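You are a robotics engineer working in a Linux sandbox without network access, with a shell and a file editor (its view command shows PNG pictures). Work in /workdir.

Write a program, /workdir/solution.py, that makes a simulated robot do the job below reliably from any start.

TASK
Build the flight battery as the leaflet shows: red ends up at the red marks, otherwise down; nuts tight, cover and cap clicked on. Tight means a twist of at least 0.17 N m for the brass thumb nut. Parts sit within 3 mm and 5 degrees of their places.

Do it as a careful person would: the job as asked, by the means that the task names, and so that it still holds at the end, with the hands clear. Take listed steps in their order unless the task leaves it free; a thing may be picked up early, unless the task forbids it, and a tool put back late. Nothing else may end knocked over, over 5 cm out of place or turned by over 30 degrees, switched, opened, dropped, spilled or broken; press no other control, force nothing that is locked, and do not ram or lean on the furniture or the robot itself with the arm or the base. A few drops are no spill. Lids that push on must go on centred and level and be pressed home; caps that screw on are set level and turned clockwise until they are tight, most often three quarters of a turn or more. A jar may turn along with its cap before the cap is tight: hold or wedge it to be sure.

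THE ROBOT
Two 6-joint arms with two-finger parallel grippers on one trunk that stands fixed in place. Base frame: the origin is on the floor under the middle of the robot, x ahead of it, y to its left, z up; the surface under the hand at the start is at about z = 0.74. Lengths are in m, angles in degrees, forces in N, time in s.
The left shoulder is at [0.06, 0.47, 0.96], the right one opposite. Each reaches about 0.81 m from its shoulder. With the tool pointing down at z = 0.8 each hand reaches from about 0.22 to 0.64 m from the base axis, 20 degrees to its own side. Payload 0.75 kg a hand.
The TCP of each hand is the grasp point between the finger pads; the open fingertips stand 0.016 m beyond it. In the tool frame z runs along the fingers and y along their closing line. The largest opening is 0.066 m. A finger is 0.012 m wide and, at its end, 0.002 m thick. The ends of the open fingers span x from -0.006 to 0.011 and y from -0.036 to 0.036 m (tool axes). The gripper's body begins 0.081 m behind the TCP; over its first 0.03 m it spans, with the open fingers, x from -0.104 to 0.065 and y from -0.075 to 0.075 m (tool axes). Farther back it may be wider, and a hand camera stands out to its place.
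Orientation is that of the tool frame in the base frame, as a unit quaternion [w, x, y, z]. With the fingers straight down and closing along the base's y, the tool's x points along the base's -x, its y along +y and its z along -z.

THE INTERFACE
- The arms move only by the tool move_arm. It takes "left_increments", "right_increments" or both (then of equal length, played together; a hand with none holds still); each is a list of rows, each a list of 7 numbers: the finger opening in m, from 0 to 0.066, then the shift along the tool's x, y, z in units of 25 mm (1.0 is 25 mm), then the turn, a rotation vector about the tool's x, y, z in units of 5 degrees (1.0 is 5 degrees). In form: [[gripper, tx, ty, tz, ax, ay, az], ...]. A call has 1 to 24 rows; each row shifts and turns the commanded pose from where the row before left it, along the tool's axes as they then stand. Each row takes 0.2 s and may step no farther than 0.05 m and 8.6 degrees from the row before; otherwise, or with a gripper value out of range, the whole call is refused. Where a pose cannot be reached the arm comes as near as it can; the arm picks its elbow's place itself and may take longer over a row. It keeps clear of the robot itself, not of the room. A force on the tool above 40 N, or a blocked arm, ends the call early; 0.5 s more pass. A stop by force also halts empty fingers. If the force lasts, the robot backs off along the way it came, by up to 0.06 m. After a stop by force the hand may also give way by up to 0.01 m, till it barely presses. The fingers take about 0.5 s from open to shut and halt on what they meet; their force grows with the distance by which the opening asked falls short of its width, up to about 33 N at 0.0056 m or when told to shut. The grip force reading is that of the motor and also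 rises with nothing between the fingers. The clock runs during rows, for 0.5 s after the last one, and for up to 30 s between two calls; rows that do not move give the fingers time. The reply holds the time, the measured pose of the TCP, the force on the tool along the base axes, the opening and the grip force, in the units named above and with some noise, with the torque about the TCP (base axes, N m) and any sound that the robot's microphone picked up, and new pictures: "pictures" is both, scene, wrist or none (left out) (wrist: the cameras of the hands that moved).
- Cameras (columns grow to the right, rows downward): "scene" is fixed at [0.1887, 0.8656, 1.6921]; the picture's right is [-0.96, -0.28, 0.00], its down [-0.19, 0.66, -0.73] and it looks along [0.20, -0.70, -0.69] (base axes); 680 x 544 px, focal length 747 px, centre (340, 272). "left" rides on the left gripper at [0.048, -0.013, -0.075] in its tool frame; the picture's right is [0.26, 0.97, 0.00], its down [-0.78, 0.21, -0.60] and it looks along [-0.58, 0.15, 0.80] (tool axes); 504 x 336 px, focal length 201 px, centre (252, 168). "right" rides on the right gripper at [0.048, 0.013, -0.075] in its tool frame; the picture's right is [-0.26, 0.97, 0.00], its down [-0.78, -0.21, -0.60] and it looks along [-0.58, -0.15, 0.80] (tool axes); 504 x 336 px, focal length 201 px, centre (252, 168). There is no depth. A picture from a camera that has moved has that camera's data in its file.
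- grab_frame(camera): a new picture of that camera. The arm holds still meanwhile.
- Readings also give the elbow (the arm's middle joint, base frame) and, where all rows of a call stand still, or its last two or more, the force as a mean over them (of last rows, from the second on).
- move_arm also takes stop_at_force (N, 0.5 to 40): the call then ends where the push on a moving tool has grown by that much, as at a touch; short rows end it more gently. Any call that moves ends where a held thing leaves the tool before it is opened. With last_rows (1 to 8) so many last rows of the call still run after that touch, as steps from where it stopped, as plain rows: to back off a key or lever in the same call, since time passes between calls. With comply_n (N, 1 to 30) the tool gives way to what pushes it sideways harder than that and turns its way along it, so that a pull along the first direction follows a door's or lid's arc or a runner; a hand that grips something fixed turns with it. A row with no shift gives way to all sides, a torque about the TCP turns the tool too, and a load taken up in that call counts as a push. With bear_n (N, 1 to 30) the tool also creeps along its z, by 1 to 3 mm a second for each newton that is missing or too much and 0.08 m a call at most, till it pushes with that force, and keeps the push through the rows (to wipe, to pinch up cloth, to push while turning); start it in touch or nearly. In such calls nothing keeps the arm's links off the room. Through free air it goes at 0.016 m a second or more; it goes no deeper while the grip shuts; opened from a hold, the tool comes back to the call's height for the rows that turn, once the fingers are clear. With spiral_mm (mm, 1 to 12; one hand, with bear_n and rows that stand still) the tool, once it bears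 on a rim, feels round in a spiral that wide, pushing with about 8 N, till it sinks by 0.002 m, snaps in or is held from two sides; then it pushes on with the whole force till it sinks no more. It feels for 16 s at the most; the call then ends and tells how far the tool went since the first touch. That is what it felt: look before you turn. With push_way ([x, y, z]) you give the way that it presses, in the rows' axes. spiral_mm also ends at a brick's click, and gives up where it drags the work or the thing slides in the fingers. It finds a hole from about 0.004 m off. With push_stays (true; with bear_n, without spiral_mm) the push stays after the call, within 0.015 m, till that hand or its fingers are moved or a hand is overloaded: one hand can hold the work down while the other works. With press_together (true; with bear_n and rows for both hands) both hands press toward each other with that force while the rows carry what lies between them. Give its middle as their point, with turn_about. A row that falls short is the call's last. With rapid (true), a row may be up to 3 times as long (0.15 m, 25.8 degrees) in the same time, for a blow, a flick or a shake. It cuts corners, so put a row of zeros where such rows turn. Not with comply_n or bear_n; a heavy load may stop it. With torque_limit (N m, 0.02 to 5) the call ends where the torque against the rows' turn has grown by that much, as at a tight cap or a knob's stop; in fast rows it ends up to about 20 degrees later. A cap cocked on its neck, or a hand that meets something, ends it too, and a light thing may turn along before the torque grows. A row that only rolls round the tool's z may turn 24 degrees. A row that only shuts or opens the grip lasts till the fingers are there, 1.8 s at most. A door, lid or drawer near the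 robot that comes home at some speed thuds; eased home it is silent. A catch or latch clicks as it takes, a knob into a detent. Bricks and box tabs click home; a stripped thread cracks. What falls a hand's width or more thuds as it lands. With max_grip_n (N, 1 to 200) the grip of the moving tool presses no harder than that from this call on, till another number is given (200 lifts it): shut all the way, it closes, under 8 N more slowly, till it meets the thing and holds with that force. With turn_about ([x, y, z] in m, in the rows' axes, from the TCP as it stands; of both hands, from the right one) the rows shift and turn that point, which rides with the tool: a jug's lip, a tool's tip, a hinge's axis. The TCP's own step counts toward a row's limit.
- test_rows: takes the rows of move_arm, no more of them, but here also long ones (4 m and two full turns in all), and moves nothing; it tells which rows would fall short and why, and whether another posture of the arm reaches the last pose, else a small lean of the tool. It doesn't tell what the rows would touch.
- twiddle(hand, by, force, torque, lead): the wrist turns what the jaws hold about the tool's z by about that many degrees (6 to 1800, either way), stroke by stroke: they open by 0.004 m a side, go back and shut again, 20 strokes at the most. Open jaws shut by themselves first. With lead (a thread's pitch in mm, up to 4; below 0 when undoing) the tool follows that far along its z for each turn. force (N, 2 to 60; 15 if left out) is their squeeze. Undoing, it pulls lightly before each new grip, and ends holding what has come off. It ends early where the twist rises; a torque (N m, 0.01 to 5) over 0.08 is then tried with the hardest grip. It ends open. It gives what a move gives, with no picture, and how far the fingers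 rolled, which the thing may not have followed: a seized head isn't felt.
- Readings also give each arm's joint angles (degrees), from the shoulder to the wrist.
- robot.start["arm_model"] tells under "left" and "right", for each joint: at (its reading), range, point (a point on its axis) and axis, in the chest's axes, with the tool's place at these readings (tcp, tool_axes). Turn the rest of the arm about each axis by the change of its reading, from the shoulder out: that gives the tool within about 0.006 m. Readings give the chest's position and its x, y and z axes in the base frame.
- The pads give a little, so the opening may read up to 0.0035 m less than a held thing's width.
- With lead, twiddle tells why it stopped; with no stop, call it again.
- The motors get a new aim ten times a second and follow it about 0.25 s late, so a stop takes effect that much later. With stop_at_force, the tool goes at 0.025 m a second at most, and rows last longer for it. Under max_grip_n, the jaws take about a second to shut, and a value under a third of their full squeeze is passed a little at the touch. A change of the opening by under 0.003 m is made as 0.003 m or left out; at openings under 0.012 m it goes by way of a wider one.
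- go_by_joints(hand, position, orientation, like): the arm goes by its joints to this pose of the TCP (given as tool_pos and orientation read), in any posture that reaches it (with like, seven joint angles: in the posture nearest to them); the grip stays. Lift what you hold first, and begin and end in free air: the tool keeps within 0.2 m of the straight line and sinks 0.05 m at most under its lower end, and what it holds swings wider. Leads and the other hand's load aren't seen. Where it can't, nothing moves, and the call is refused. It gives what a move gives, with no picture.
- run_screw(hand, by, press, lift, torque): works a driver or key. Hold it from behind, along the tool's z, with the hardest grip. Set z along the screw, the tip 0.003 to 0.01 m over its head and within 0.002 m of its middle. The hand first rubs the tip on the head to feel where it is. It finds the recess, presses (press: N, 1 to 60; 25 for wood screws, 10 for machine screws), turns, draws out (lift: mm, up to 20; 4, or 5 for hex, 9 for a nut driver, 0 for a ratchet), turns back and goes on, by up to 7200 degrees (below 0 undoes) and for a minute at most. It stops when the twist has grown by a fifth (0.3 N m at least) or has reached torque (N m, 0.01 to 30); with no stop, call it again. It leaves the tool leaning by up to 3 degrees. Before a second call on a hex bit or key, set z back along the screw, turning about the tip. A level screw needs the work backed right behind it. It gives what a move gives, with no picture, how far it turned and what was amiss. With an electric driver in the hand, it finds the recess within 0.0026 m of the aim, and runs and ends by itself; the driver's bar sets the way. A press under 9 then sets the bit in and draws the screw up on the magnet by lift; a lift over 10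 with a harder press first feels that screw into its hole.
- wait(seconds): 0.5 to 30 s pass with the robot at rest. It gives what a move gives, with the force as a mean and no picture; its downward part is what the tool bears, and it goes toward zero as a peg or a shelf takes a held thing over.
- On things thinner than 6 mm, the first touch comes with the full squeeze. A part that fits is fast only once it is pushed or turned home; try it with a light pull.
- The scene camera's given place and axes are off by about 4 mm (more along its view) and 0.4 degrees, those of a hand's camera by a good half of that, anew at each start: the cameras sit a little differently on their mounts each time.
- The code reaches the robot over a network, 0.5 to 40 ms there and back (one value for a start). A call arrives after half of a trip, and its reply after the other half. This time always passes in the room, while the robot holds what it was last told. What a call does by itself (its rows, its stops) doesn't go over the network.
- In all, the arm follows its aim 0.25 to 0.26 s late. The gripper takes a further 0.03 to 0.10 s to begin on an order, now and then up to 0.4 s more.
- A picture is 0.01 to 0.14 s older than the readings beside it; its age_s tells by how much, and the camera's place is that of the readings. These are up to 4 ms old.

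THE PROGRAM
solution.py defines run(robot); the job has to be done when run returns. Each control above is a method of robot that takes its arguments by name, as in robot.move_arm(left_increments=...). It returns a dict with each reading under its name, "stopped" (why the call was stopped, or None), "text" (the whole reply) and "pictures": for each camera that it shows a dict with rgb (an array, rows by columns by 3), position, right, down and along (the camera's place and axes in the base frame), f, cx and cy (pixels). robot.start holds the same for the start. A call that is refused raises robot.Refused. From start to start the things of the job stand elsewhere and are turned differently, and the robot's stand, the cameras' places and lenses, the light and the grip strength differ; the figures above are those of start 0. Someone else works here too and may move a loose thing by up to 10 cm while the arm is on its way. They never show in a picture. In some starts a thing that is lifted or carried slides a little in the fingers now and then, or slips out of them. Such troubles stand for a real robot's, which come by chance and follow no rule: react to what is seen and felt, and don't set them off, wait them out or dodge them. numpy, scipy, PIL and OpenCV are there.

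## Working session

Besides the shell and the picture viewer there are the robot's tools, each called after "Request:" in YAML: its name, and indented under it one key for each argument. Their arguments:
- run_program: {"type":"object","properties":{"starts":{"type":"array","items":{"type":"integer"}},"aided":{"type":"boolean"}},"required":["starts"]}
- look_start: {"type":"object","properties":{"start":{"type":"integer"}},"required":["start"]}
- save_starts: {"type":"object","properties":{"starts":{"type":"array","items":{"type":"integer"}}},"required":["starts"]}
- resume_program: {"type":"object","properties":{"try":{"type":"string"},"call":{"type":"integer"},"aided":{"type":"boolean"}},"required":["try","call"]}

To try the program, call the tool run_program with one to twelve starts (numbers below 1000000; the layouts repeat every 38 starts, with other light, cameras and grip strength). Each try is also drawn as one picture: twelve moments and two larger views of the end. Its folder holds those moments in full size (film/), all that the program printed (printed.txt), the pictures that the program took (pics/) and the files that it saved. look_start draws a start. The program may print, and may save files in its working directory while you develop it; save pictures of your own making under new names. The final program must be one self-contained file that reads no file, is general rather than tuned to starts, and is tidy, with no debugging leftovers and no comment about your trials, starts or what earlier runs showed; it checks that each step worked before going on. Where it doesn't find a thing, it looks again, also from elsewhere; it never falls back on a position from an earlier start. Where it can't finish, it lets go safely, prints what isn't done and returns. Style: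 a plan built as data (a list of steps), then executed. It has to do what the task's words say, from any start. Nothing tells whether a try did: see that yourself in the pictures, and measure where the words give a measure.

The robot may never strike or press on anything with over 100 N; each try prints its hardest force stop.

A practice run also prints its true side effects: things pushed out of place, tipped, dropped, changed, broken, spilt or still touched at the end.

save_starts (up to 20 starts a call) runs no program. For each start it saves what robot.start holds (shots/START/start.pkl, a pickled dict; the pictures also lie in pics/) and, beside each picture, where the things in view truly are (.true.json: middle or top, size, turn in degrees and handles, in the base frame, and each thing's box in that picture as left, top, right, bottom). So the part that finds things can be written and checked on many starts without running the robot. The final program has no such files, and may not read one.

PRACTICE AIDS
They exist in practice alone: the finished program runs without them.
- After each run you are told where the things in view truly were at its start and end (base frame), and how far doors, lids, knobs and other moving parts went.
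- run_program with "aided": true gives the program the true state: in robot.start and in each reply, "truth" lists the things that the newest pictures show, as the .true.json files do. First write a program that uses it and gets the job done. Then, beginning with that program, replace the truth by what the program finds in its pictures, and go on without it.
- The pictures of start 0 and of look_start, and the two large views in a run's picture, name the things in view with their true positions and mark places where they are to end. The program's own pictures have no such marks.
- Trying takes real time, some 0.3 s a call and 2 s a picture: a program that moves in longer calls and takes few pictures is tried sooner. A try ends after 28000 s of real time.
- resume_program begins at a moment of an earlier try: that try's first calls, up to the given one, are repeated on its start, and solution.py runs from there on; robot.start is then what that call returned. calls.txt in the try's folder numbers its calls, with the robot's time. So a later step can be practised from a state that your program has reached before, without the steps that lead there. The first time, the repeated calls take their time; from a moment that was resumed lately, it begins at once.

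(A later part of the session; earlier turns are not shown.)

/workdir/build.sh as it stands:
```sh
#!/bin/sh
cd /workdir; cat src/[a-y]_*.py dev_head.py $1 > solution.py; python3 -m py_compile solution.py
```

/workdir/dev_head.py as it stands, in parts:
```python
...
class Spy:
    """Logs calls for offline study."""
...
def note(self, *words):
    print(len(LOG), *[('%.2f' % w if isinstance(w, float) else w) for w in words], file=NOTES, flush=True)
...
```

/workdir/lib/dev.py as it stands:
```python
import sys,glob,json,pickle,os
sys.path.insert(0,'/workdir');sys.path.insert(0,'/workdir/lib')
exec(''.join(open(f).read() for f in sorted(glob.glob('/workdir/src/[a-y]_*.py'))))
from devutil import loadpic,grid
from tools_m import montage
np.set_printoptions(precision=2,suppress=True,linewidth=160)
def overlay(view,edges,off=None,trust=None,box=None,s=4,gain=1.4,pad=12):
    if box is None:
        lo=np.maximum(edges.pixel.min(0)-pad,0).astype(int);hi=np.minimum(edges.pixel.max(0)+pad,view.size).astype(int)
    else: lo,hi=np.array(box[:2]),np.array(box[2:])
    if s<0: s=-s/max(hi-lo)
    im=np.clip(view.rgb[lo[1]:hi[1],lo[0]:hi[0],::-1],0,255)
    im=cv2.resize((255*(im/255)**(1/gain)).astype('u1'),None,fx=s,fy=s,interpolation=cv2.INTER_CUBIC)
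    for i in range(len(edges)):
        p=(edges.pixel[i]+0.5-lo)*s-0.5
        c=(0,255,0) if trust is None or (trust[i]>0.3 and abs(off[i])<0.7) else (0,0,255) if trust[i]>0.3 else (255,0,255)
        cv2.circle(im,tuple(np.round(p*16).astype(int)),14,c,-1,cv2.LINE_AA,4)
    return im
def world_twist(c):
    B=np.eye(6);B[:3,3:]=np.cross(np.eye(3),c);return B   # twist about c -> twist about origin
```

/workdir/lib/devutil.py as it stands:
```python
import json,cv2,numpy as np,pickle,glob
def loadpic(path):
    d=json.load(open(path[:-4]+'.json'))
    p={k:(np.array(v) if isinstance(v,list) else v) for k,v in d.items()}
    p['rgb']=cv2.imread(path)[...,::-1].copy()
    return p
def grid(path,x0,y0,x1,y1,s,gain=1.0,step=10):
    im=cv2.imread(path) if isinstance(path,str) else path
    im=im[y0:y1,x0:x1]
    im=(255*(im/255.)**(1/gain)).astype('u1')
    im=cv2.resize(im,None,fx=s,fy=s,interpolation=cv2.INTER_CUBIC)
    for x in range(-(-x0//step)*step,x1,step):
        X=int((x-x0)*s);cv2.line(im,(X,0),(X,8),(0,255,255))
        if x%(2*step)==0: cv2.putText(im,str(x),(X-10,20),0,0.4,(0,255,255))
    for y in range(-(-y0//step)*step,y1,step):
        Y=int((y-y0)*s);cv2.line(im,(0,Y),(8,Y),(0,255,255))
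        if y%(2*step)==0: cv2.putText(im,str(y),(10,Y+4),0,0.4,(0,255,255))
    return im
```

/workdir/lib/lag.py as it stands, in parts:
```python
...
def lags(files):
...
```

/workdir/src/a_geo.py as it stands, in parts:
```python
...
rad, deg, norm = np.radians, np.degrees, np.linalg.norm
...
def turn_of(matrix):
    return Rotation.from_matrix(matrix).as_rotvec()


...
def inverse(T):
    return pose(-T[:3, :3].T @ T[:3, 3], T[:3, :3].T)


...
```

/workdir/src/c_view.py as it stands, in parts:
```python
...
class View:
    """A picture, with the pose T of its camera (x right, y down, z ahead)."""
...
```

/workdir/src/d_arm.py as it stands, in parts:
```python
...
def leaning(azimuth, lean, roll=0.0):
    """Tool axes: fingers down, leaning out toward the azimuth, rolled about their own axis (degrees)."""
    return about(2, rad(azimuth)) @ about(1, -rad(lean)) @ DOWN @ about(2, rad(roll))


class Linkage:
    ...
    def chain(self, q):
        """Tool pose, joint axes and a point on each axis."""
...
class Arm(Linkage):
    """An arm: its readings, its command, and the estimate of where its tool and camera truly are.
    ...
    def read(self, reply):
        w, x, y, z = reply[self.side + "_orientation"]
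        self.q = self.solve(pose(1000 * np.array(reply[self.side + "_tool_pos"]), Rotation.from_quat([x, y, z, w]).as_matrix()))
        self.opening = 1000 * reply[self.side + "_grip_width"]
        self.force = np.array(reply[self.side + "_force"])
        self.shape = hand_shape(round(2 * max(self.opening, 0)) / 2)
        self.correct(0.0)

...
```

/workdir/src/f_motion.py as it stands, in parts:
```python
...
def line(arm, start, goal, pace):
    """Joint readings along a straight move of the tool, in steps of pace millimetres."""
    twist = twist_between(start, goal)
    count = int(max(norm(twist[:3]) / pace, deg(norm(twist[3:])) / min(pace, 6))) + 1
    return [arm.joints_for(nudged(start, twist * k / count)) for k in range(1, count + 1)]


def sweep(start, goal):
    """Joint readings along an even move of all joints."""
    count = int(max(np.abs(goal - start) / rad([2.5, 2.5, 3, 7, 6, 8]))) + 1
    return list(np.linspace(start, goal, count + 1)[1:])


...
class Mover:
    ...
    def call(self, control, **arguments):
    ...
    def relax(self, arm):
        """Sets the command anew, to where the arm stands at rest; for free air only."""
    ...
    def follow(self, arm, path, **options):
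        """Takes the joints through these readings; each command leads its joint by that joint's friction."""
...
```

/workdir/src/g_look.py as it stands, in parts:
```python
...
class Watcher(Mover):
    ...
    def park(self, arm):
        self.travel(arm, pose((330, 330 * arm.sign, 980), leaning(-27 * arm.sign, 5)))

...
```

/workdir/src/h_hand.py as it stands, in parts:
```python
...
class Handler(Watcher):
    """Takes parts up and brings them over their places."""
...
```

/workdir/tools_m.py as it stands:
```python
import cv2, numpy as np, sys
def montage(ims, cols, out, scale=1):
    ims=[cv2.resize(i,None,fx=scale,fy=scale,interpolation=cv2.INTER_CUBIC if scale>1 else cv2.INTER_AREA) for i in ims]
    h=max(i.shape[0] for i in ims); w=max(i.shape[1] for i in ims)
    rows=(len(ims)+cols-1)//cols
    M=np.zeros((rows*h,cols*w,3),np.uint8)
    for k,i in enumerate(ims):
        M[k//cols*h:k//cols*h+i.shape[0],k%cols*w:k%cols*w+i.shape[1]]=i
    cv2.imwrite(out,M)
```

View /workdir/runs/011_start0/film.png

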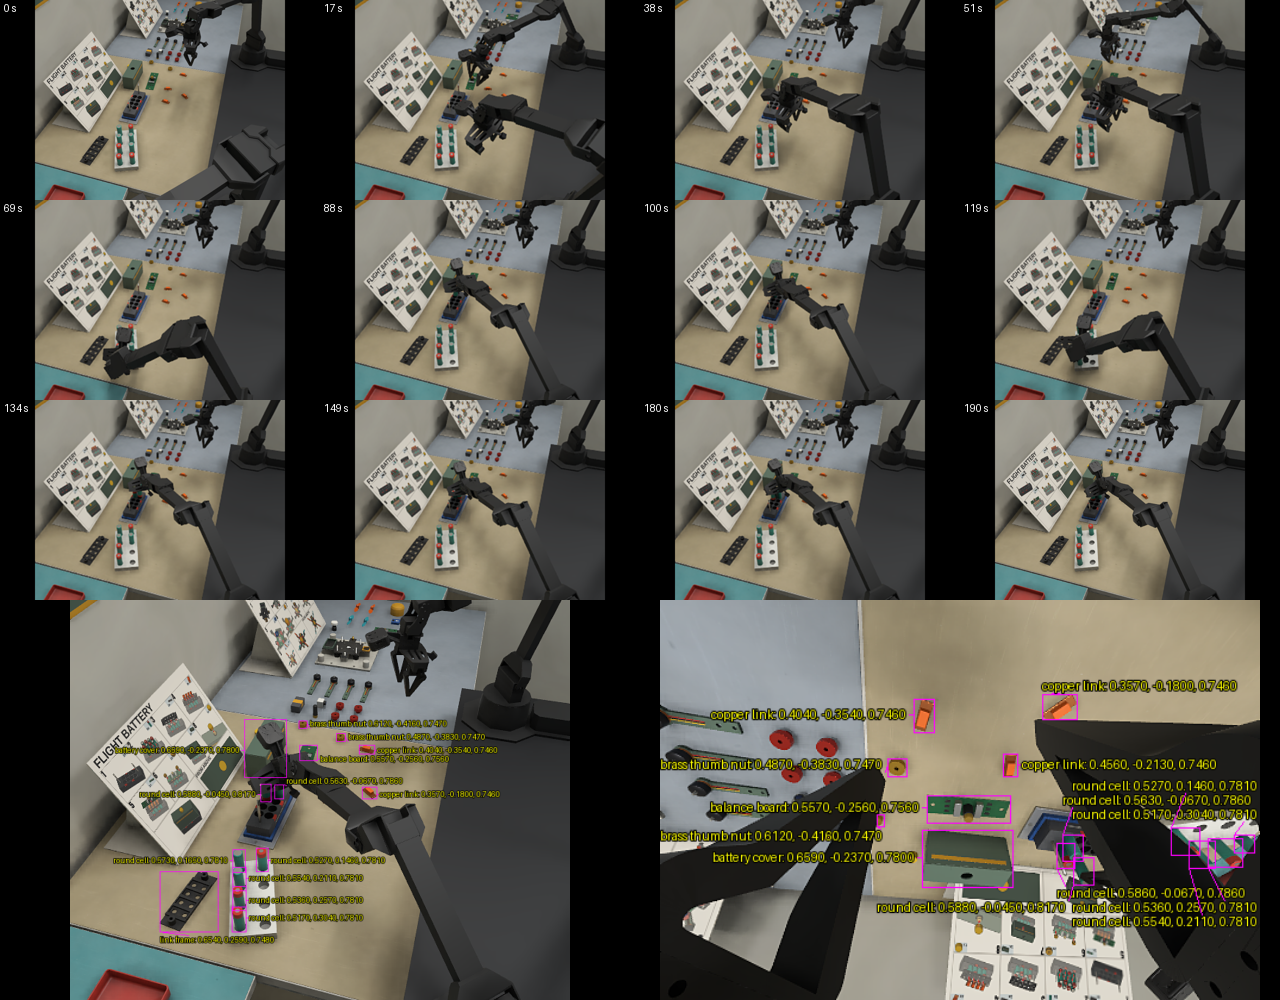

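```bash
cd /workdir && cat > t.py <<'E'
__name__='x';exec(open('lib/lag.py').read())
O=[o for o in lags([sys.argv[1]]) if o['side']=='left']
for o in O[int(sys.argv[2]):int(sys.argv[3])]: print('%2d'%o['n'],' | '.join('%5.2f %5.2f %5.2f'%(np.clip(o['cmd'][j],-9,9),np.clip(o['moved'][j],-9,9),o['lag'][j]) for j in range(6)))
E
python3 t.py runs/011_start0/log.pkl 6 62
```

```text
 9  9.00  8.96 -0.33 |  9.00  9.00  0.51 | -9.00 -9.00  0.99 |  0.52  0.60  0.12 |  6.89  7.13  0.05 |  9.00  9.00 -0.51
 2 -0.00  0.01 -0.25 |  0.00  0.02  0.63 |  0.00 -0.03  0.72 |  0.00 -0.00  0.12 | -0.00  0.01  0.20 | -0.00  0.01 -0.42
21  9.00  9.00 -0.17 | -9.00 -9.00  0.09 |  9.00  9.00  0.43 | -9.00 -9.00  0.53 | -9.00 -9.00 -0.25 |  9.00  9.00 -0.28
 3  0.31  0.24 -0.23 |  1.77  2.01  0.33 | -0.52 -0.11  0.85 | -1.40 -1.50  0.43 | -0.67 -0.54 -0.12 |  3.04  3.09 -0.23
 3 -0.00  0.06 -0.17 | -0.00  0.00  0.33 |  0.00  0.01  0.86 | -2.11 -2.08  0.46 | -1.56 -1.32  0.12 |  3.26  3.22 -0.27
 3  0.00 -0.03 -0.20 | -0.00  0.04  0.36 |  0.00 -0.06  0.80 |  0.14  0.01  0.34 |  1.19  0.56 -0.51 |  0.00  0.19 -0.08
 7  0.00  0.00 -0.20 |  3.40  3.42  0.38 | -0.23 -0.35  0.68 |  0.79  0.64  0.18 | -0.01  0.32 -0.17 | -0.71 -0.39  0.25
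 3  0.00  0.03 -0.17 |  0.00  0.11  0.49 |  0.00 -0.16  0.52 | -1.03 -0.52  0.69 | -0.78 -0.56  0.05 |  0.00 -0.01  0.24
 3  0.00 -0.00 -0.17 | -0.00  0.01  0.50 |  0.00  0.06  0.57 |  0.14 -0.45  0.09 |  0.80  0.04 -0.71 | -0.00  0.03  0.27
 2  0.00  0.02 -0.15 |  0.00 -0.01  0.49 |  0.00  0.02  0.60 | -0.00  0.03  0.12 |  0.00  0.42 -0.29 |  0.00  0.04  0.30
 7  0.00  0.16  0.01 | -6.16 -4.84  1.80 |  1.24  0.66  0.02 |  2.68  3.01  0.45 |  1.36  1.52 -0.14 | -4.79 -4.79  0.30
19 -5.95 -9.00 19.86 | -0.96  4.16 -26.85 | -9.00 -9.00 29.21 |  9.00  9.00 -23.60 | -9.00 -9.00 28.29 | -9.00 -9.00 45.33
18 -9.00 -9.00  0.07 |  9.00  9.00  0.25 | -9.00 -9.00  1.84 |  9.00  9.00  0.17 | -9.00 -9.00  0.43 | -9.00 -9.00 -0.41
 4  0.63  0.28 -0.27 | -0.16  0.07  0.48 |  4.29  3.34  0.89 | -1.89 -2.09 -0.03 | -5.21 -5.13  0.50 |  1.92  2.18 -0.15
 3  0.00  0.07 -0.20 | -0.00  0.37  0.85 |  0.00 -0.29  0.60 |  0.43  0.26 -0.20 | -1.85 -1.82  0.53 |  0.00  0.24  0.08
 3  0.00 -0.03 -0.23 | -0.00  0.02  0.87 |  0.00  0.06  0.65 | -1.13 -0.16  0.78 |  1.38  0.80 -0.05 |  0.00 -0.75 -0.67
 3  0.00  0.07 -0.16 | -0.00  0.03  0.90 |  0.00 -0.07  0.59 |  0.48 -0.92 -0.62 | -0.70  0.18  0.83 | -0.00  1.22  0.55
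 3  0.00 -0.00 -0.16 | -0.00 -0.01  0.89 |  0.00  0.07  0.66 | -0.97  0.42  0.77 |  0.10 -0.01  0.72 |  0.00 -0.93 -0.38
 3  0.00  0.04 -0.12 |  0.00  0.03  0.92 | -0.00 -0.08  0.59 |  0.43 -1.18 -0.84 | -0.11 -0.18  0.65 | -0.00  1.07  0.69
 3  0.00  0.00 -0.12 | -0.00  0.01  0.93 |  0.00  0.00  0.59 | -0.21 -0.00 -0.63 |  0.11 -0.01  0.53 | -0.00  0.00  0.69
 3 -0.00 -0.05 -0.17 | -0.00  0.04  0.97 |  0.00 -0.07  0.52 |  0.66  0.41 -0.87 | -0.31 -0.45  0.39 |  0.00 -0.07  0.62
 3  0.00  0.02 -0.15 |  0.00  0.04  1.01 |  0.00  0.03  0.55 | -0.40  0.58  0.10 |  1.08  1.04  0.36 |  0.00 -0.68 -0.06
 3  0.00  0.01 -0.14 | -0.00 -0.11  0.90 |  0.00  0.28  0.83 | -0.31  0.63  1.05 | -0.66 -0.84  0.17 |  0.00 -0.87 -0.93
 3  0.00  0.03 -0.11 | -0.00 -0.00  0.90 |  0.00  0.05  0.88 |  0.23 -0.54  0.28 | -0.35 -0.08  0.43 | -0.00  0.30 -0.63
 3 -0.00  0.05 -0.06 |  0.00  0.03  0.93 | -0.00 -0.12  0.76 | -0.31 -0.60 -0.01 | -0.05  0.16  0.64 | -0.00  0.53 -0.10
 3  0.00  0.14  0.08 | -0.00 -0.02  0.92 |  0.00  0.13  0.89 | -0.53 -1.60 -1.08 |  0.15 -0.26  0.23 |  0.00  1.23  1.14
 4  0.00  0.01  0.09 |  1.14  1.00  0.78 |  0.00 -0.14  0.76 |  0.00 -0.28 -1.35 |  0.00 -0.11  0.12 | -0.00  0.10  1.23
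 2  0.00  0.01  0.10 |  0.00  0.03  0.81 | -0.00 -0.04  0.71 | -0.00 -0.02 -1.37 |  0.00  0.01  0.13 | -0.00  0.02  1.25
 7 -0.00 -0.07  0.03 | -4.23 -2.93  2.12 |  0.07  0.09  0.74 |  0.51  2.25  0.37 |  3.49  3.18 -0.17 | -0.96 -2.26 -0.05
 2  0.00  0.04  0.07 | -0.00 -0.07  2.05 |  0.00  0.10  0.83 | -0.00 -0.49 -0.13 | -0.00  0.33  0.15 |  0.00  0.29  0.25
15  9.00  9.00 -14.16 | -3.57 -9.00  4.66 | -2.63  9.00 -25.57 |  9.00 -9.00 28.03 |  9.00  9.00 -7.29 | -9.00  9.00 -53.85
14  9.00  9.00 -0.16 | -2.82 -4.51  0.15 |  9.00  9.00  0.17 | -9.00 -9.00  0.65 |  6.90  7.18 -0.11 |  9.00  9.00 -0.63
 3  0.02 -0.01 -0.19 |  1.71  1.83  0.28 | -0.57 -0.06  0.68 | -1.29 -1.52  0.42 | -0.95 -0.92 -0.09 |  2.29  2.87 -0.06
 3 -0.00  0.02 -0.17 |  0.00  0.16  0.44 |  0.00 -0.02  0.66 | -1.82 -1.99  0.25 | -1.33 -1.06  0.19 |  0.00 -0.08 -0.14
 3 -0.00 -0.01 -0.19 |  0.00  0.04  0.48 |  0.00 -0.07  0.59 |  0.65  0.69  0.29 |  1.00  0.63 -0.19 |  0.00 -0.01 -0.15
 7  0.00  0.06 -0.13 |  3.06  3.04  0.45 | -0.03 -0.08  0.54 | -0.89 -0.95  0.23 | -0.80 -0.85 -0.23 |  3.58  3.80  0.07
 3  0.00 -0.01 -0.14 | -0.00  0.05  0.50 |  0.00 -0.01  0.53 | -0.46 -0.09  0.59 |  0.64  0.76 -0.12 |  0.00 -0.19 -0.12
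 3  0.00  0.04 -0.10 |  0.00 -0.00  0.50 |  0.00  0.01  0.54 | -0.04 -0.08  0.55 | -0.62 -0.20  0.30 |  0.00  0.19  0.07
 2  0.00 -0.02 -0.11 |  0.00  0.05  0.55 | -0.00 -0.18  0.37 | -0.00  0.22  0.77 | -0.00  0.01  0.31 |  0.00 -0.35 -0.28
 7 -0.00 -0.03 -0.14 | -5.68 -4.17  2.06 | -0.09  0.07  0.53 |  3.78  3.27  0.26 |  2.22  2.05  0.14 | -5.43 -4.92  0.23
16 -7.78 -9.00 16.68 |  7.93  7.06 -18.59 | -9.00 -9.00 20.42 |  9.00  9.00 -23.23 | -9.00 -5.99 22.38 | -9.00 -9.00 44.29
15 -9.00 -9.00  0.18 |  9.00  9.00  0.95 | -9.00 -9.00 -0.52 |  9.00  9.00  0.06 | -9.00 -9.00  1.22 | -9.00 -9.00 -0.20
 4  0.65  0.20 -0.27 |  0.25  0.32  1.03 |  2.79  3.24 -0.07 | -1.80 -2.32 -0.45 | -5.36 -5.75  0.83 |  1.60  2.15  0.34
 3 -0.00  0.08 -0.19 | -0.00  0.03  1.06 |  0.00 -0.00 -0.07 |  0.70  0.39 -0.76 | -0.52 -0.31  1.05 | -0.00  0.03  0.37
 3  0.00  0.09 -0.10 |  0.00  0.00  1.06 |  0.00  0.24  0.17 | -1.40 -0.93 -0.29 |  0.14 -0.35  0.56 | -0.00  0.12  0.49
 3 -0.00 -0.01 -0.11 | -0.00  0.01  1.07 |  0.00  0.33  0.51 | -0.00  0.95  0.67 | -0.26 -0.68  0.15 |  0.00 -1.07 -0.58
 3  0.00  0.04 -0.07 |  0.00 -0.04  1.03 | -0.00  0.15  0.66 | -0.13 -0.84 -0.04 | -0.39 -0.24  0.30 |  0.00  0.58  0.00
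 3  0.00  0.04 -0.03 | -0.00  0.10  1.13 |  0.00 -0.16  0.50 | -0.48  0.33  0.77 | -0.17 -0.12  0.34 | -0.00 -0.73 -0.72
 3  0.00  0.11  0.08 |  0.00  0.01  1.14 | -0.00 -0.00  0.50 | -1.10 -1.94 -0.07 |  0.81  0.63  0.16 |  2.88  3.48 -0.13
 3  0.00  0.05  0.13 |  0.00 -0.06  1.08 | -0.00  0.14  0.64 | -0.56 -1.24 -0.76 | -0.75 -0.52  0.39 |  0.00  0.87  0.74
 3  0.00 -0.04  0.09 |  0.00  0.03  1.11 |  0.00 -0.09  0.54 | -0.28  0.49  0.00 | -0.00  0.13  0.52 |  0.00 -0.48  0.26
 3  0.00  0.03  0.12 |  0.00  0.02  1.13 | -0.00 -0.07  0.47 |  0.43 -0.26 -0.69 | -0.00  0.18  0.69 | -0.00  0.34  0.60
 3  0.00  0.02  0.13 |  0.00 -0.06  1.08 | -0.00  0.28  0.76 | -0.26 -0.25 -0.69 |  0.31 -0.68 -0.29 |  0.00  0.08  0.68
 3  0.00  0.05  0.18 |  0.00  0.04  1.12 | -0.00 -0.12  0.64 | -0.18  0.19 -0.32 |  0.28  0.64  0.07 |  0.00 -0.13  0.54
 3 -0.00  0.07  0.26 |  0.00  0.02  1.14 | -0.00 -0.01  0.63 | -0.69 -0.52 -0.15 | -0.47 -0.22  0.32 |  0.00 -0.48  0.06
 4  0.00 -0.01  0.25 |  1.30  0.89  0.73 | -0.00 -0.17  0.46 | -0.00  0.67  0.53 |  0.00 -0.05  0.27 | -0.00 -0.24 -0.18
```

```bash
cd /workdir && cat > t.py <<'E'
exec(open('lib/dev.py').read())
start,LOG=pickle.load(open('runs/011_start0/log.pkl','rb'))
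A=Arm('right',start);P=[];Q=[];J=[];C=[]
for l in LOG[30:]:
    o=l['o']
    if l['name']=='move_arm':
        A.read(o);P.append(np.r_[A.T[:3,3],deg(turn_of(A.T[:3,:3]@leaning(27,5).T))]);J.append(o['right_joint angles']);Q.append(deg(A.q))
    elif 'right' in o['pictures']:
        T=View(o['pictures']['right']).T@inverse(A.mount);C.append(np.r_[T[:3,3],deg(turn_of(T[:3,:3]@leaning(27,5).T))])
np.set_printoptions(precision=3)
print(np.std(P,0),np.std(J,0),np.std(Q,0),np.std(C,0),np.mean(P,0),np.mean(C,0),np.mean(J,0),np.mean(Q,0),sep='\n')
o=LOG[50]['o'];print(o['left_tool_pos'],o['left_orientation'],o['left_joint angles'],o['left_elbow'],{k:v for k,v in LOG[53]['o']['pictures']['left'].items() if k!='rgb'})
A=Arm('left',start)
for i in range(44,62):
    o=LOG[i]['o']
    if LOG[i]['name']=='move_arm': A.read(o);print(i+1,deg(LOG[i]['aims'][0]),deg(A.q),np.delete(o['left_joint angles'],2)*[-1,1,1,-1,1,-1],A.T[:3,3])
E
python3 t.py
```

```text
[0.276 0.136 0.283 0.023 0.096 0.001]
[0.059 0.118 0.    0.067 0.019 0.05  0.03 ]
[0.056 0.096 0.052 0.032 0.048 0.064]
[0.156 0.171 0.25  0.028 0.063 0.007]
[ 319.586 -334.237  982.34    -0.441    0.775   -2.741]
[ 318.942 -334.991  982.147   -0.559    0.716   -2.677]
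[ 27.858 -12.974   0.    119.269  -0.396  69.649   3.59 ]
[ 27.827 -12.964 119.239  -0.339  69.626   3.672]
[0.5737, -0.0687, 0.8529] [0.442, 0.39, 0.789, -0.172] [46.0, 61.1, 0.0, 46.3, 4.5, 16.0, -10.2] [0.2621, 0.26, 1.053] {'position': array([ 0.506, -0.009,  0.855]), 'right': array([ 0.666,  0.731, -0.146]), 'down': array([0.059, 0.145, 0.988]), 'along': array([ 0.744, -0.666,  0.054]), 'f': 201.2, 'cx': 252.0, 'cy': 168.0, 'age_s': 0.115}
45 [-45.852  60.213  45.717  -4.31   16.291  10.823] [-46.125  60.689  46.603  -4.341  16.791  10.67 ] [-46.1  60.7  46.7  -4.3  16.7  10.6] [571.6 -68.4 854. ]
48 [-45.852  60.213  45.717  -3.884  14.439  10.823] [-46.053  61.064  46.313  -4.079  14.974  10.906] [-46.1  61.   46.4  -3.8  14.8  10.6] [575.4 -70.  856.7]
49 [-45.852  60.213  45.717  -5.014  15.82   10.823] [-46.079  61.087  46.372  -4.237  15.775  10.157] [-46.1  61.   46.4  -4.4  15.8  10.4] [573.7 -69.2 853.6]
50 [-45.852  60.213  45.717  -4.53   15.12   10.823] [-46.008  61.115  46.307  -5.154  15.954  11.374] [-46.   61.1  46.4  -4.7  15.9  11. ] [573.6 -69.1 853.3]
51 [-45.852  60.213  45.717  -5.502  15.222  10.823] [-46.013  61.1    46.381  -4.729  15.94   10.443] [-46.   61.1  46.3  -4.5  16.   10.2] [573.7 -68.7 852.9]
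52 [-45.852  60.213  45.717  -5.071  15.117  10.823] [-45.973  61.132  46.306  -5.912  15.765  11.513] [-46.   61.1  46.3  -5.5  15.9  11.1] [573.7 -69.5 853.7]
53 [-45.852  60.213  45.717  -5.286  15.222  10.823] [-45.973  61.141  46.306  -5.915  15.754  11.517] [-46.   61.1  46.3  -5.5  15.9  11.1] [573.7 -69.5 853.6]
56 [-45.852  60.213  45.717  -4.627  14.913  10.823] [-46.024  61.18   46.239  -5.502  15.307  11.446] [-46.   61.1  46.3  -5.8  15.3  11.9] [574.3 -70.3 854.9]
57 [-45.852  60.213  45.717  -5.028  15.993  10.823] [-46.006  61.223  46.272  -4.926  16.35   10.763] [-46.   61.2  46.4  -5.2  16.3  11.1] [573.1 -68.4 851. ]
58 [-45.852  60.213  45.717  -5.34   15.337  10.823] [-45.993  61.114  46.551  -4.292  15.508   9.895] [-46.   61.2  46.4  -4.5  15.6  10. ] [574.4 -68.3 852.6]
59 [-45.852  60.213  45.717  -5.109  14.991  10.823] [-45.967  61.114  46.601  -4.831  15.423  10.193] [-46.   61.2  46.4  -4.6  15.6  10.1] [574.3 -68.4 852.5]
60 [-45.852  60.213  45.717  -5.421  14.942  10.823] [-45.915  61.146  46.482  -5.43   15.584  10.726] [-45.9  61.2  46.4  -5.2  15.6  10.6] [574.4 -68.4 852.6]
61 [-45.852  60.213  45.717  -5.948  15.094  10.823] [-45.776  61.129  46.611  -7.027  15.324  11.96 ] [-45.8  61.2  46.4  -6.7  15.6  11.6] [574.8 -68.2 852.7]
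62 [-45.852  61.35   45.717  -5.948  15.094  10.823] [-45.762  62.132  46.476  -7.302  15.212  12.058] [-45.8  62.2  46.4  -7.2  15.3  12. ] [573.9 -67.3 841.1]
```

```bash
cd /workdir && cat >> t.py <<'E'
print();P=np.array(P);C=np.array(C);J=np.array(J)
print(P[::6],np.std(np.diff(P,axis=0),0)/1.41,np.std(np.diff(J,axis=0),0)/1.41,C[::2],sep='\n')
np.set_printoptions(precision=8);print({k:v for k,v in LOG[53]['o']['pictures']['left'].items() if k!='rgb'})
E
python3 t.py | tail -32
cat > ex.py <<'E'
def run(robot):
    global BENCH
    BENCH = B = Handler(Spy(robot)); rng=np.random.default_rng(1); D=[]
    for A in B.arms: B.park(A)
    for posture in ([25,48,48,-5,22,10],[5,25,85,10,55,-10]):
      for A in B.arms:
        q=rad(np.array(posture)*[-A.sign,1,1,1,1,1]); B.follow(A,sweep(A.q,q)); B.relax(A)
      home=[A.aim.copy() for A in B.arms]
      for size,n in ((1.5,24),(.25,50)):
        way=np.ones((2,6))
        for i in range(n):
            rows={}
            for k,A in enumerate(B.arms):
                off=(A.aim-home[k])/A.BAND
                flip=rng.random(6)<(.5 if size>1 else .06)
                way[k]=np.where(off>3,-1,np.where(off<-3,1,np.where(flip,-way[k],way[k])))
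                aim=A.aim+way[k]*A.BAND*size*rng.uniform(.3,1.5,6)
                st=inverse(A.chain(A.aim)[0])@A.chain(aim)[0];A.aim=aim
                rows[A.side+'_increments']=[np.r_[.066,st[:3,3]/25,deg(turn_of(st[:3,:3]))/5].tolist(),[.066,0,0,0,0,0,0]]
            o=B.call('move_arm',**rows)
            D.append([np.r_[deg(A.aim),deg(A.q),np.delete(o[A.side+'_joint angles'],2)*[-A.sign,1,1,-A.sign,1,-A.sign],A.T[:3,3]] for A in B.arms])
      for A in B.arms: B.follow(A,sweep(A.q,A.q-rad([0,15,0,0,0,0])))
    np.save('d.npy',D)
E
./build.sh ex.py
```

```text
53 [-45.852  60.213  45.717  -5.286  15.222  10.823] [-45.973  61.141  46.306  -5.915  15.754  11.517] [-46.   61.1  46.3  -5.5  15.9  11.1] [573.7 -69.5 853.6]
56 [-45.852  60.213  45.717  -4.627  14.913  10.823] [-46.024  61.18   46.239  -5.502  15.307  11.446] [-46.   61.1  46.3  -5.8  15.3  11.9] [574.3 -70.3 854.9]
57 [-45.852  60.213  45.717  -5.028  15.993  10.823] [-46.006  61.223  46.272  -4.926  16.35   10.763] [-46.   61.2  46.4  -5.2  16.3  11.1] [573.1 -68.4 851. ]
58 [-45.852  60.213  45.717  -5.34   15.337  10.823] [-45.993  61.114  46.551  -4.292  15.508   9.895] [-46.   61.2  46.4  -4.5  15.6  10. ] [574.4 -68.3 852.6]
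59 [-45.852  60.213  45.717  -5.109  14.991  10.823] [-45.967  61.114  46.601  -4.831  15.423  10.193] [-46.   61.2  46.4  -4.6  15.6  10.1] [574.3 -68.4 852.5]
60 [-45.852  60.213  45.717  -5.421  14.942  10.823] [-45.915  61.146  46.482  -5.43   15.584  10.726] [-45.9  61.2  46.4  -5.2  15.6  10.6] [574.4 -68.4 852.6]
61 [-45.852  60.213  45.717  -5.948  15.094  10.823] [-45.776  61.129  46.611  -7.027  15.324  11.96 ] [-45.8  61.2  46.4  -6.7  15.6  11.6] [574.8 -68.2 852.7]
62 [-45.852  61.35   45.717  -5.948  15.094  10.823] [-45.762  62.132  46.476  -7.302  15.212  12.058] [-45.8  62.2  46.4  -7.2  15.3  12. ] [573.9 -67.3 841.1]

[[ 320.7   -334.3    981.9     -0.473    0.906   -2.74 ]
 [ 320.    -334.5    981.8     -0.473    0.906   -2.74 ]
 [ 319.5   -334.5    981.9     -0.473    0.906   -2.74 ]
 [ 319.5   -334.2    982.1     -0.473    0.906   -2.74 ]
 [ 319.5   -334.2    982.2     -0.446    0.795   -2.741]
 [ 319.4   -334.1    982.4     -0.446    0.795   -2.741]
 [ 319.4   -334.1    982.5     -0.446    0.795   -2.741]
 [ 319.4   -334.1    982.6     -0.419    0.683   -2.742]
 [ 319.3   -334.1    982.6     -0.419    0.683   -2.742]
 [ 319.6   -334.3    982.5     -0.419    0.683   -2.742]
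 [ 319.6   -334.2    982.5     -0.419    0.683   -2.742]
 [ 319.6   -334.2    982.6     -0.419    0.683   -2.742]
 [ 319.6   -334.2    982.6     -0.419    0.683   -2.742]]
[0.044 0.035 0.028 0.003 0.013 0.   ]
[0.011 0.016 0.    0.014 0.008 0.008 0.008]
[[ 319.276 -334.796  981.766   -0.604    0.823   -2.675]
 [ 319.115 -334.778  981.796   -0.594    0.792   -2.669]
 [ 318.963 -334.751  982.035   -0.576    0.752   -2.663]
 [ 318.838 -335.141  982.19    -0.554    0.695   -2.68 ]
 [ 318.866 -335.13   982.312   -0.543    0.674   -2.682]
 [ 318.797 -335.111  982.438   -0.526    0.649   -2.684]
 [ 318.805 -335.11   982.443   -0.526    0.643   -2.684]]
{'position': array([ 0.506 , -0.0086,  0.8545]), 'right': array([ 0.666 ,  0.7314, -0.1465]), 'down': array([0.0585, 0.1448, 0.9878]), 'along': array([ 0.7437, -0.6664,  0.0537]), 'f': 201.2, 'cx': 252.0, 'cy': 168.0, 'age_s': 0.115}
```

Request:
run_program:
  starts: [0,5]

```text
start 0: the program ran to its end; ended at 179 s after 167 calls; force stops 0; side effects: none; picture: runs/012_start0/film.png
truly, at the start (base frame, m): round cell middle [0.47, 0.285, 0.781], turned 112.0 degrees; round cell middle [0.517, 0.304, 0.781], turned 112.0 degrees; round cell middle [0.489, 0.239, 0.781], turned 112.0 degrees; round cell middle [0.536, 0.257, 0.781], turned 112.0 degrees; round cell middle [0.508, 0.192, 0.781], turned 112.0 degrees; round cell middle [0.554, 0.211, 0.781], turned 112.0 degrees; round cell middle [0.527, 0.146, 0.781], turned 112.0 degrees; round cell middle [0.573, 0.165, 0.781], turned 112.0 degrees; link frame middle [0.654, 0.259, 0.748], turned -97.0 degrees; copper link middle [0.441, -0.114, 0.746], turned -103.0 degrees; copper link middle [0.456, -0.213, 0.746], turned -78.0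 degrees; copper link middle [0.357, -0.18, 0.746], turned -128.0 degrees; copper link middle [0.404, -0.354, 0.746], turned -99.0 degrees; balance board middle [0.557, -0.256, 0.756], turned -85.0 degrees; brass thumb nut middle [0.487, -0.383, 0.747], turned -71.0 degrees; brass thumb nut middle [0.612, -0.416, 0.747], turned -109.0 degrees
truly, at the end (base frame, m): round cell middle [0.47, 0.285, 0.781], turned 112.0 degrees; round cell middle [0.517, 0.304, 0.781], turned 112.0 degrees; round cell middle [0.489, 0.239, 0.781], turned 112.0 degrees; round cell middle [0.536, 0.257, 0.781], turned 112.0 degrees; round cell middle [0.508, 0.192, 0.781], turned 112.0 degrees; round cell middle [0.554, 0.211, 0.781], turned 112.0 degrees; round cell middle [0.527, 0.146, 0.781], turned 112.0 degrees; round cell middle [0.573, 0.165, 0.781], turned 112.0 degrees; link frame middle [0.654, 0.259, 0.748], turned -97.0 degrees; copper link middle [0.441, -0.114, 0.746], turned -103.0 degrees; copper link middle [0.456, -0.213, 0.746], turned -78.0 degrees; copper link middle [0.357, -0.18, 0.746], turned -128.0 degrees; copper link middle [0.404, -0.354, 0.746], turned -99.0 degrees; balance board middle [0.557, -0.256, 0.756], turned -85.0 degrees; brass thumb nut middle [0.487, -0.383, 0.747], turned -71.0 degrees; brass thumb nut middle [0.612, -0.416, 0.747], turned -109.0 degrees

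start 5: the program ran to its end; ended at 176 s after 166 calls; force stops 0; side effects: none; picture: runs/012_start5/film.png
truly, at the start (base frame, m): round cell middle [0.514, 0.331, 0.781], turned 73.0 degrees; round cell middle [0.562, 0.317, 0.781], turned 73.0 degrees; round cell middle [0.499, 0.283, 0.781], turned 73.0 degrees; round cell middle [0.547, 0.269, 0.781], turned 73.0 degrees; round cell middle [0.485, 0.236, 0.781], turned 73.0 degrees; round cell middle [0.533, 0.221, 0.781], turned 73.0 degrees; round cell middle [0.471, 0.188, 0.781], turned 73.0 degrees; round cell middle [0.519, 0.173, 0.781], turned 73.0 degrees; link frame middle [0.665, 0.218, 0.748], turned -90.0 degrees; copper link middle [0.432, -0.147, 0.746], turned -69.0 degrees; copper link middle [0.445, -0.233, 0.746], turned -93.0 degrees; copper link middle [0.382, -0.285, 0.746], turned -115.0 degrees; copper link middle [0.352, -0.226, 0.746], turned -88.0 degrees; balance board middle [0.552, -0.264, 0.756], turned -93.0 degrees; brass thumb nut middle [0.429, -0.375, 0.747], turned -96.0 degrees; battery cover middle [0.656, -0.241, 0.78], turned -95.0 degrees
truly, at the end (base frame, m): round cell middle [0.514, 0.331, 0.781], turned 73.0 degrees; round cell middle [0.562, 0.317, 0.781], turned 73.0 degrees; round cell middle [0.499, 0.283, 0.781], turned 73.0 degrees; round cell middle [0.547, 0.269, 0.781], turned 73.0 degrees; round cell middle [0.485, 0.236, 0.781], turned 73.0 degrees; round cell middle [0.533, 0.221, 0.781], turned 73.0 degrees; round cell middle [0.471, 0.188, 0.781], turned 73.0 degrees; round cell middle [0.519, 0.173, 0.781], turned 73.0 degrees; link frame middle [0.665, 0.218, 0.748], turned -90.0 degrees; copper link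 middle [0.432, -0.147, 0.746], turned -69.0 degrees; copper link middle [0.445, -0.233, 0.746], turned -93.0 degrees; copper link middle [0.382, -0.285, 0.746], turned -115.0 degrees; copper link middle [0.352, -0.226, 0.746], turned -88.0 degrees; balance board middle [0.552, -0.264, 0.756], turned -93.0 degrees; brass thumb nut middle [0.429, -0.375, 0.747], turned -96.0 degrees; brass thumb nut middle [0.493, -0.382, 0.747], turned -108.0 degrees
```

```bash
cd /workdir && cat > t.py <<'E'
import numpy as np,cv2
im=np.full((960,1500,3),255,'u1')
for r,(st,k) in enumerate(((0,0),(0,1),(5,0),(5,1))):
    D=np.load('runs/012_start%d/d.npy'%st)[:,k]
    for p in range(2):
        d=D[74*p:74*p+74]
        for j in range(6):
            band=[.25,.9,.4,.25,.3,.5][j];a=d[:,j];q=d[:,12+j];q2=d[:,6+j]
            x0=j*250;y0=(2*r+p)*120+60;s=45/(2 if j==1 else 1);c=1.2 if j==1 else 0
            for v in(-1,0,1): cv2.line(im,(x0,int(y0-v*45)),(x0+240,int(y0-v*45)),(200,200,200))
            for i in range(1,74):
                col=(0,0,255) if a[i]>a[i-1] else (255,0,0)
                cv2.line(im,(x0+3*i,int(y0-(q[i-1]-a[i-1]-c)*s)),(x0+3*i+3,int(y0-(q[i]-a[i]-c)*s)),(170,170,170))
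                cv2.circle(im,(x0+3*i+3,int(y0-(q[i]-a[i]-c)*s)),2,col,-1)
cv2.imwrite('v/m.png',im)
E
python3 t.py
```

```text
(no output)
```

View /workdir/v/m.png

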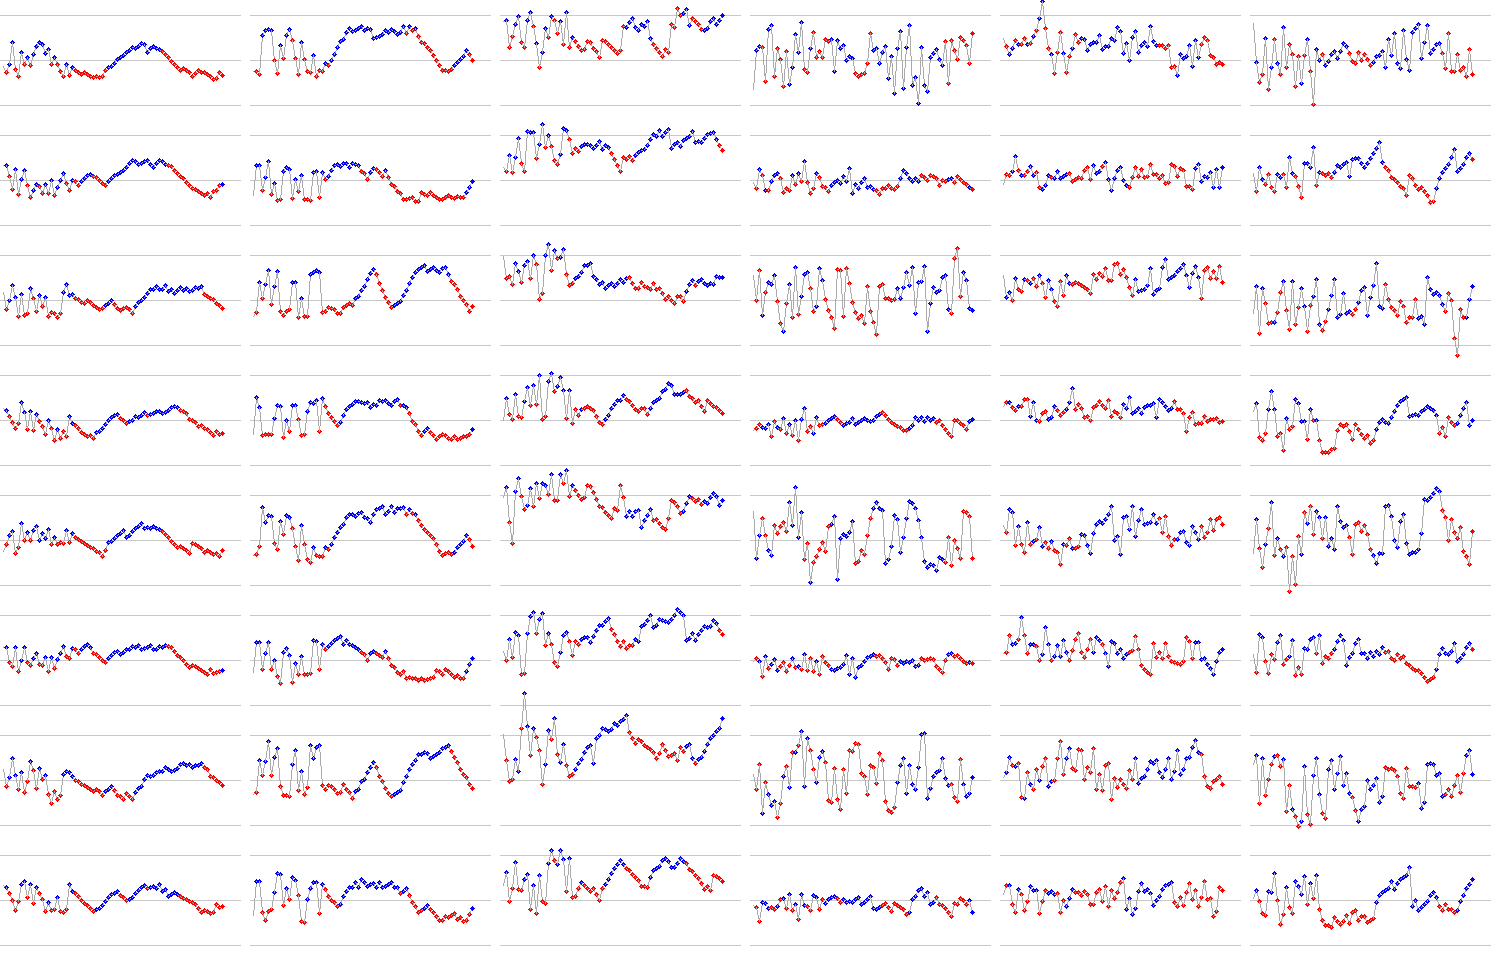

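```bash
cd /workdir && cat > ex.py <<'E'
def run(robot):
    global BENCH
    BENCH = B = Handler(Spy(robot)); A=B.left
    B.park(A)
    for posture in ([25,48,48,-5,22,10],[25,48,40,-5,42,10]):
        q=rad(np.array(posture)*[-A.sign,1,1,1,1,1]); B.follow(A,sweep(A.q,q)); B.relax(A); aim=A.aim.copy();T0=A.T
        T=A.chain(aim)[0];x,y,z,w=Rotation.from_matrix(T[:3,:3]).as_quat()
        def show(n,o): B.note(n,o['time_s'],np.delete(o['left_joint angles'],2)*[-1,1,1,-1,1,-1]-deg(aim),A.T[:3,3]-T0[:3,3])
        for i in range(7): show('z1',B.call('move_arm',left_increments=[[.066,0,0,0,0,0,0]]))
        for i in range(5): show('z5',B.call('move_arm',left_increments=[[.066,0,0,0,0,0,0]]*5))
        for i in range(6): show('gj',B.call('go_by_joints',hand='left',position=(T[:3,3]/1000).tolist(),orientation=[w,x,y,z]))
        for i in range(8): show('tiny',B.call('move_arm',left_increments=[[.066,0,.004*(-1)**i,0,0,0,0]]))
        for i in range(8): show('pm',B.call('move_arm',left_increments=[[.066,0,.04,0,0,0,0],[.066,0,-.04,0,0,0,0]]))
E
./build.sh ex.py
```

```text
(no output)
```

Request:
resume_program:
  try: "012_start0"
  call: 1

```text
start 0: the program crashed; ended at 1 s after 0 calls; force stops 0; side effects: none; picture: runs/013_start0/film.png
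truly, at the start (base frame, m): round cell middle [0.47, 0.285, 0.781], turned 112.0 degrees; round cell middle [0.517, 0.304, 0.781], turned 112.0 degrees; round cell middle [0.489, 0.239, 0.781], turned 112.0 degrees; round cell middle [0.536, 0.257, 0.781], turned 112.0 degrees; round cell middle [0.508, 0.192, 0.781], turned 112.0 degrees; round cell middle [0.554, 0.211, 0.781], turned 112.0 degrees; round cell middle [0.527, 0.146, 0.781], turned 112.0 degrees; round cell middle [0.573, 0.165, 0.781], turned 112.0 degrees; link frame middle [0.654, 0.259, 0.748], turned -97.0 degrees; copper link middle [0.441, -0.114, 0.746], turned -103.0 degrees; copper link middle [0.456, -0.213, 0.746], turned -78.0 degrees; copper link middle [0.357, -0.18, 0.746], turned -128.0 degrees; copper link middle [0.404, -0.354, 0.746], turned -99.0 degrees; balance board middle [0.557, -0.256, 0.756], turned -85.0 degrees; brass thumb nut middle [0.487, -0.383, 0.747], turned -71.0 degrees; brass thumb nut middle [0.612, -0.416, 0.747], turned -109.0 degrees
truly, at the end (base frame, m): round cell middle [0.47, 0.285, 0.781], turned 112.0 degrees; round cell middle [0.517, 0.304, 0.781], turned 112.0 degrees; round cell middle [0.489, 0.239, 0.781], turned 112.0 degrees; round cell middle [0.536, 0.257, 0.781], turned 112.0 degrees; round cell middle [0.508, 0.192, 0.781], turned 112.0 degrees; round cell middle [0.554, 0.211, 0.781], turned 112.0 degrees; round cell middle [0.527, 0.146, 0.781], turned 112.0 degrees; round cell middle [0.573, 0.165, 0.781], turned 112.0 degrees; link frame middle [0.654, 0.259, 0.748], turned -97.0 degrees; copper link middle [0.441, -0.114, 0.746], turned -103.0 degrees; copper link middle [0.456, -0.213, 0.746], turned -78.0 degrees;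 copper link middle [0.357, -0.18, 0.746], turned -128.0 degrees; copper link middle [0.404, -0.354, 0.746], turned -99.0 degrees; balance board middle [0.557, -0.256, 0.756], turned -85.0 degrees; brass thumb nut middle [0.487, -0.383, 0.747], turned -71.0 degrees; brass thumb nut middle [0.612, -0.416, 0.747], turned -109.0 degrees
Traceback (most recent call last):
  File "solution.py", line 1287, in run
    BENCH = B = Handler(Spy(robot)); A=B.left
                ~~~~~~~^^^^^^^^^^^^
  File "solution.py", line 851, in __init__
    self.left, self.right = self.arms = [Arm(side, robot.start) for side in ("left", "right")]
                                         ~~~^^^^^^^^^^^^^^^^^^^
  File "solution.py", line 615, in __init__
    self.mount = inverse(self.chain(self.q)[0]) @ View(start["pictures"][side]).T
                                                       ~~~~~~~~~~~~~~~~~^^^^^^
KeyError: 'left'
```

Request:
run_program:
  starts: [0]

```text
start 0: the program ran to its end; ended at 77 s after 76 calls; force stops 0; side effects: none; picture: runs/014_start0/film.png
truly, at the start (base frame, m): round cell middle [0.47, 0.285, 0.781], turned 112.0 degrees; round cell middle [0.517, 0.304, 0.781], turned 112.0 degrees; round cell middle [0.489, 0.239, 0.781], turned 112.0 degrees; round cell middle [0.536, 0.257, 0.781], turned 112.0 degrees; round cell middle [0.508, 0.192, 0.781], turned 112.0 degrees; round cell middle [0.554, 0.211, 0.781], turned 112.0 degrees; round cell middle [0.527, 0.146, 0.781], turned 112.0 degrees; round cell middle [0.573, 0.165, 0.781], turned 112.0 degrees; link frame middle [0.654, 0.259, 0.748], turned -97.0 degrees; copper link middle [0.441, -0.114, 0.746], turned -103.0 degrees; copper link middle [0.456, -0.213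, 0.746], turned -78.0 degrees; copper link middle [0.357, -0.18, 0.746], turned -128.0 degrees; copper link middle [0.404, -0.354, 0.746], turned -99.0 degrees; balance board middle [0.557, -0.256, 0.756], turned -85.0 degrees; brass thumb nut middle [0.487, -0.383, 0.747], turned -71.0 degrees; brass thumb nut middle [0.612, -0.416, 0.747], turned -109.0 degrees
truly, at the end (base frame, m): round cell middle [0.47, 0.285, 0.781], turned 112.0 degrees; round cell middle [0.517, 0.304, 0.781], turned 112.0 degrees; round cell middle [0.489, 0.239, 0.781], turned 112.0 degrees; round cell middle [0.536, 0.257, 0.781], turned 112.0 degrees; round cell middle [0.508, 0.192, 0.781], turned 112.0 degrees; round cell middle [0.554, 0.211, 0.781], turned 112.0 degrees; round cell middle [0.527, 0.146, 0.781], turned 112.0 degrees; round cell middle [0.573, 0.165, 0.781], turned 112.0 degrees; link frame middle [0.654, 0.259, 0.748], turned -97.0 degrees; copper link middle [0.441, -0.114, 0.746], turned -103.0 degrees; copper link middle [0.456, -0.213, 0.746], turned -78.0 degrees; copper link middle [0.357, -0.18, 0.746], turned -128.0 degrees; copper link middle [0.404, -0.354, 0.746], turned -99.0 degrees; balance board middle [0.557, -0.256, 0.756], turned -85.0 degrees; brass thumb nut middle [0.487, -0.383, 0.747], turned -71.0 degrees; brass thumb nut middle [0.612, -0.416, 0.747], turned -109.0 degrees
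```

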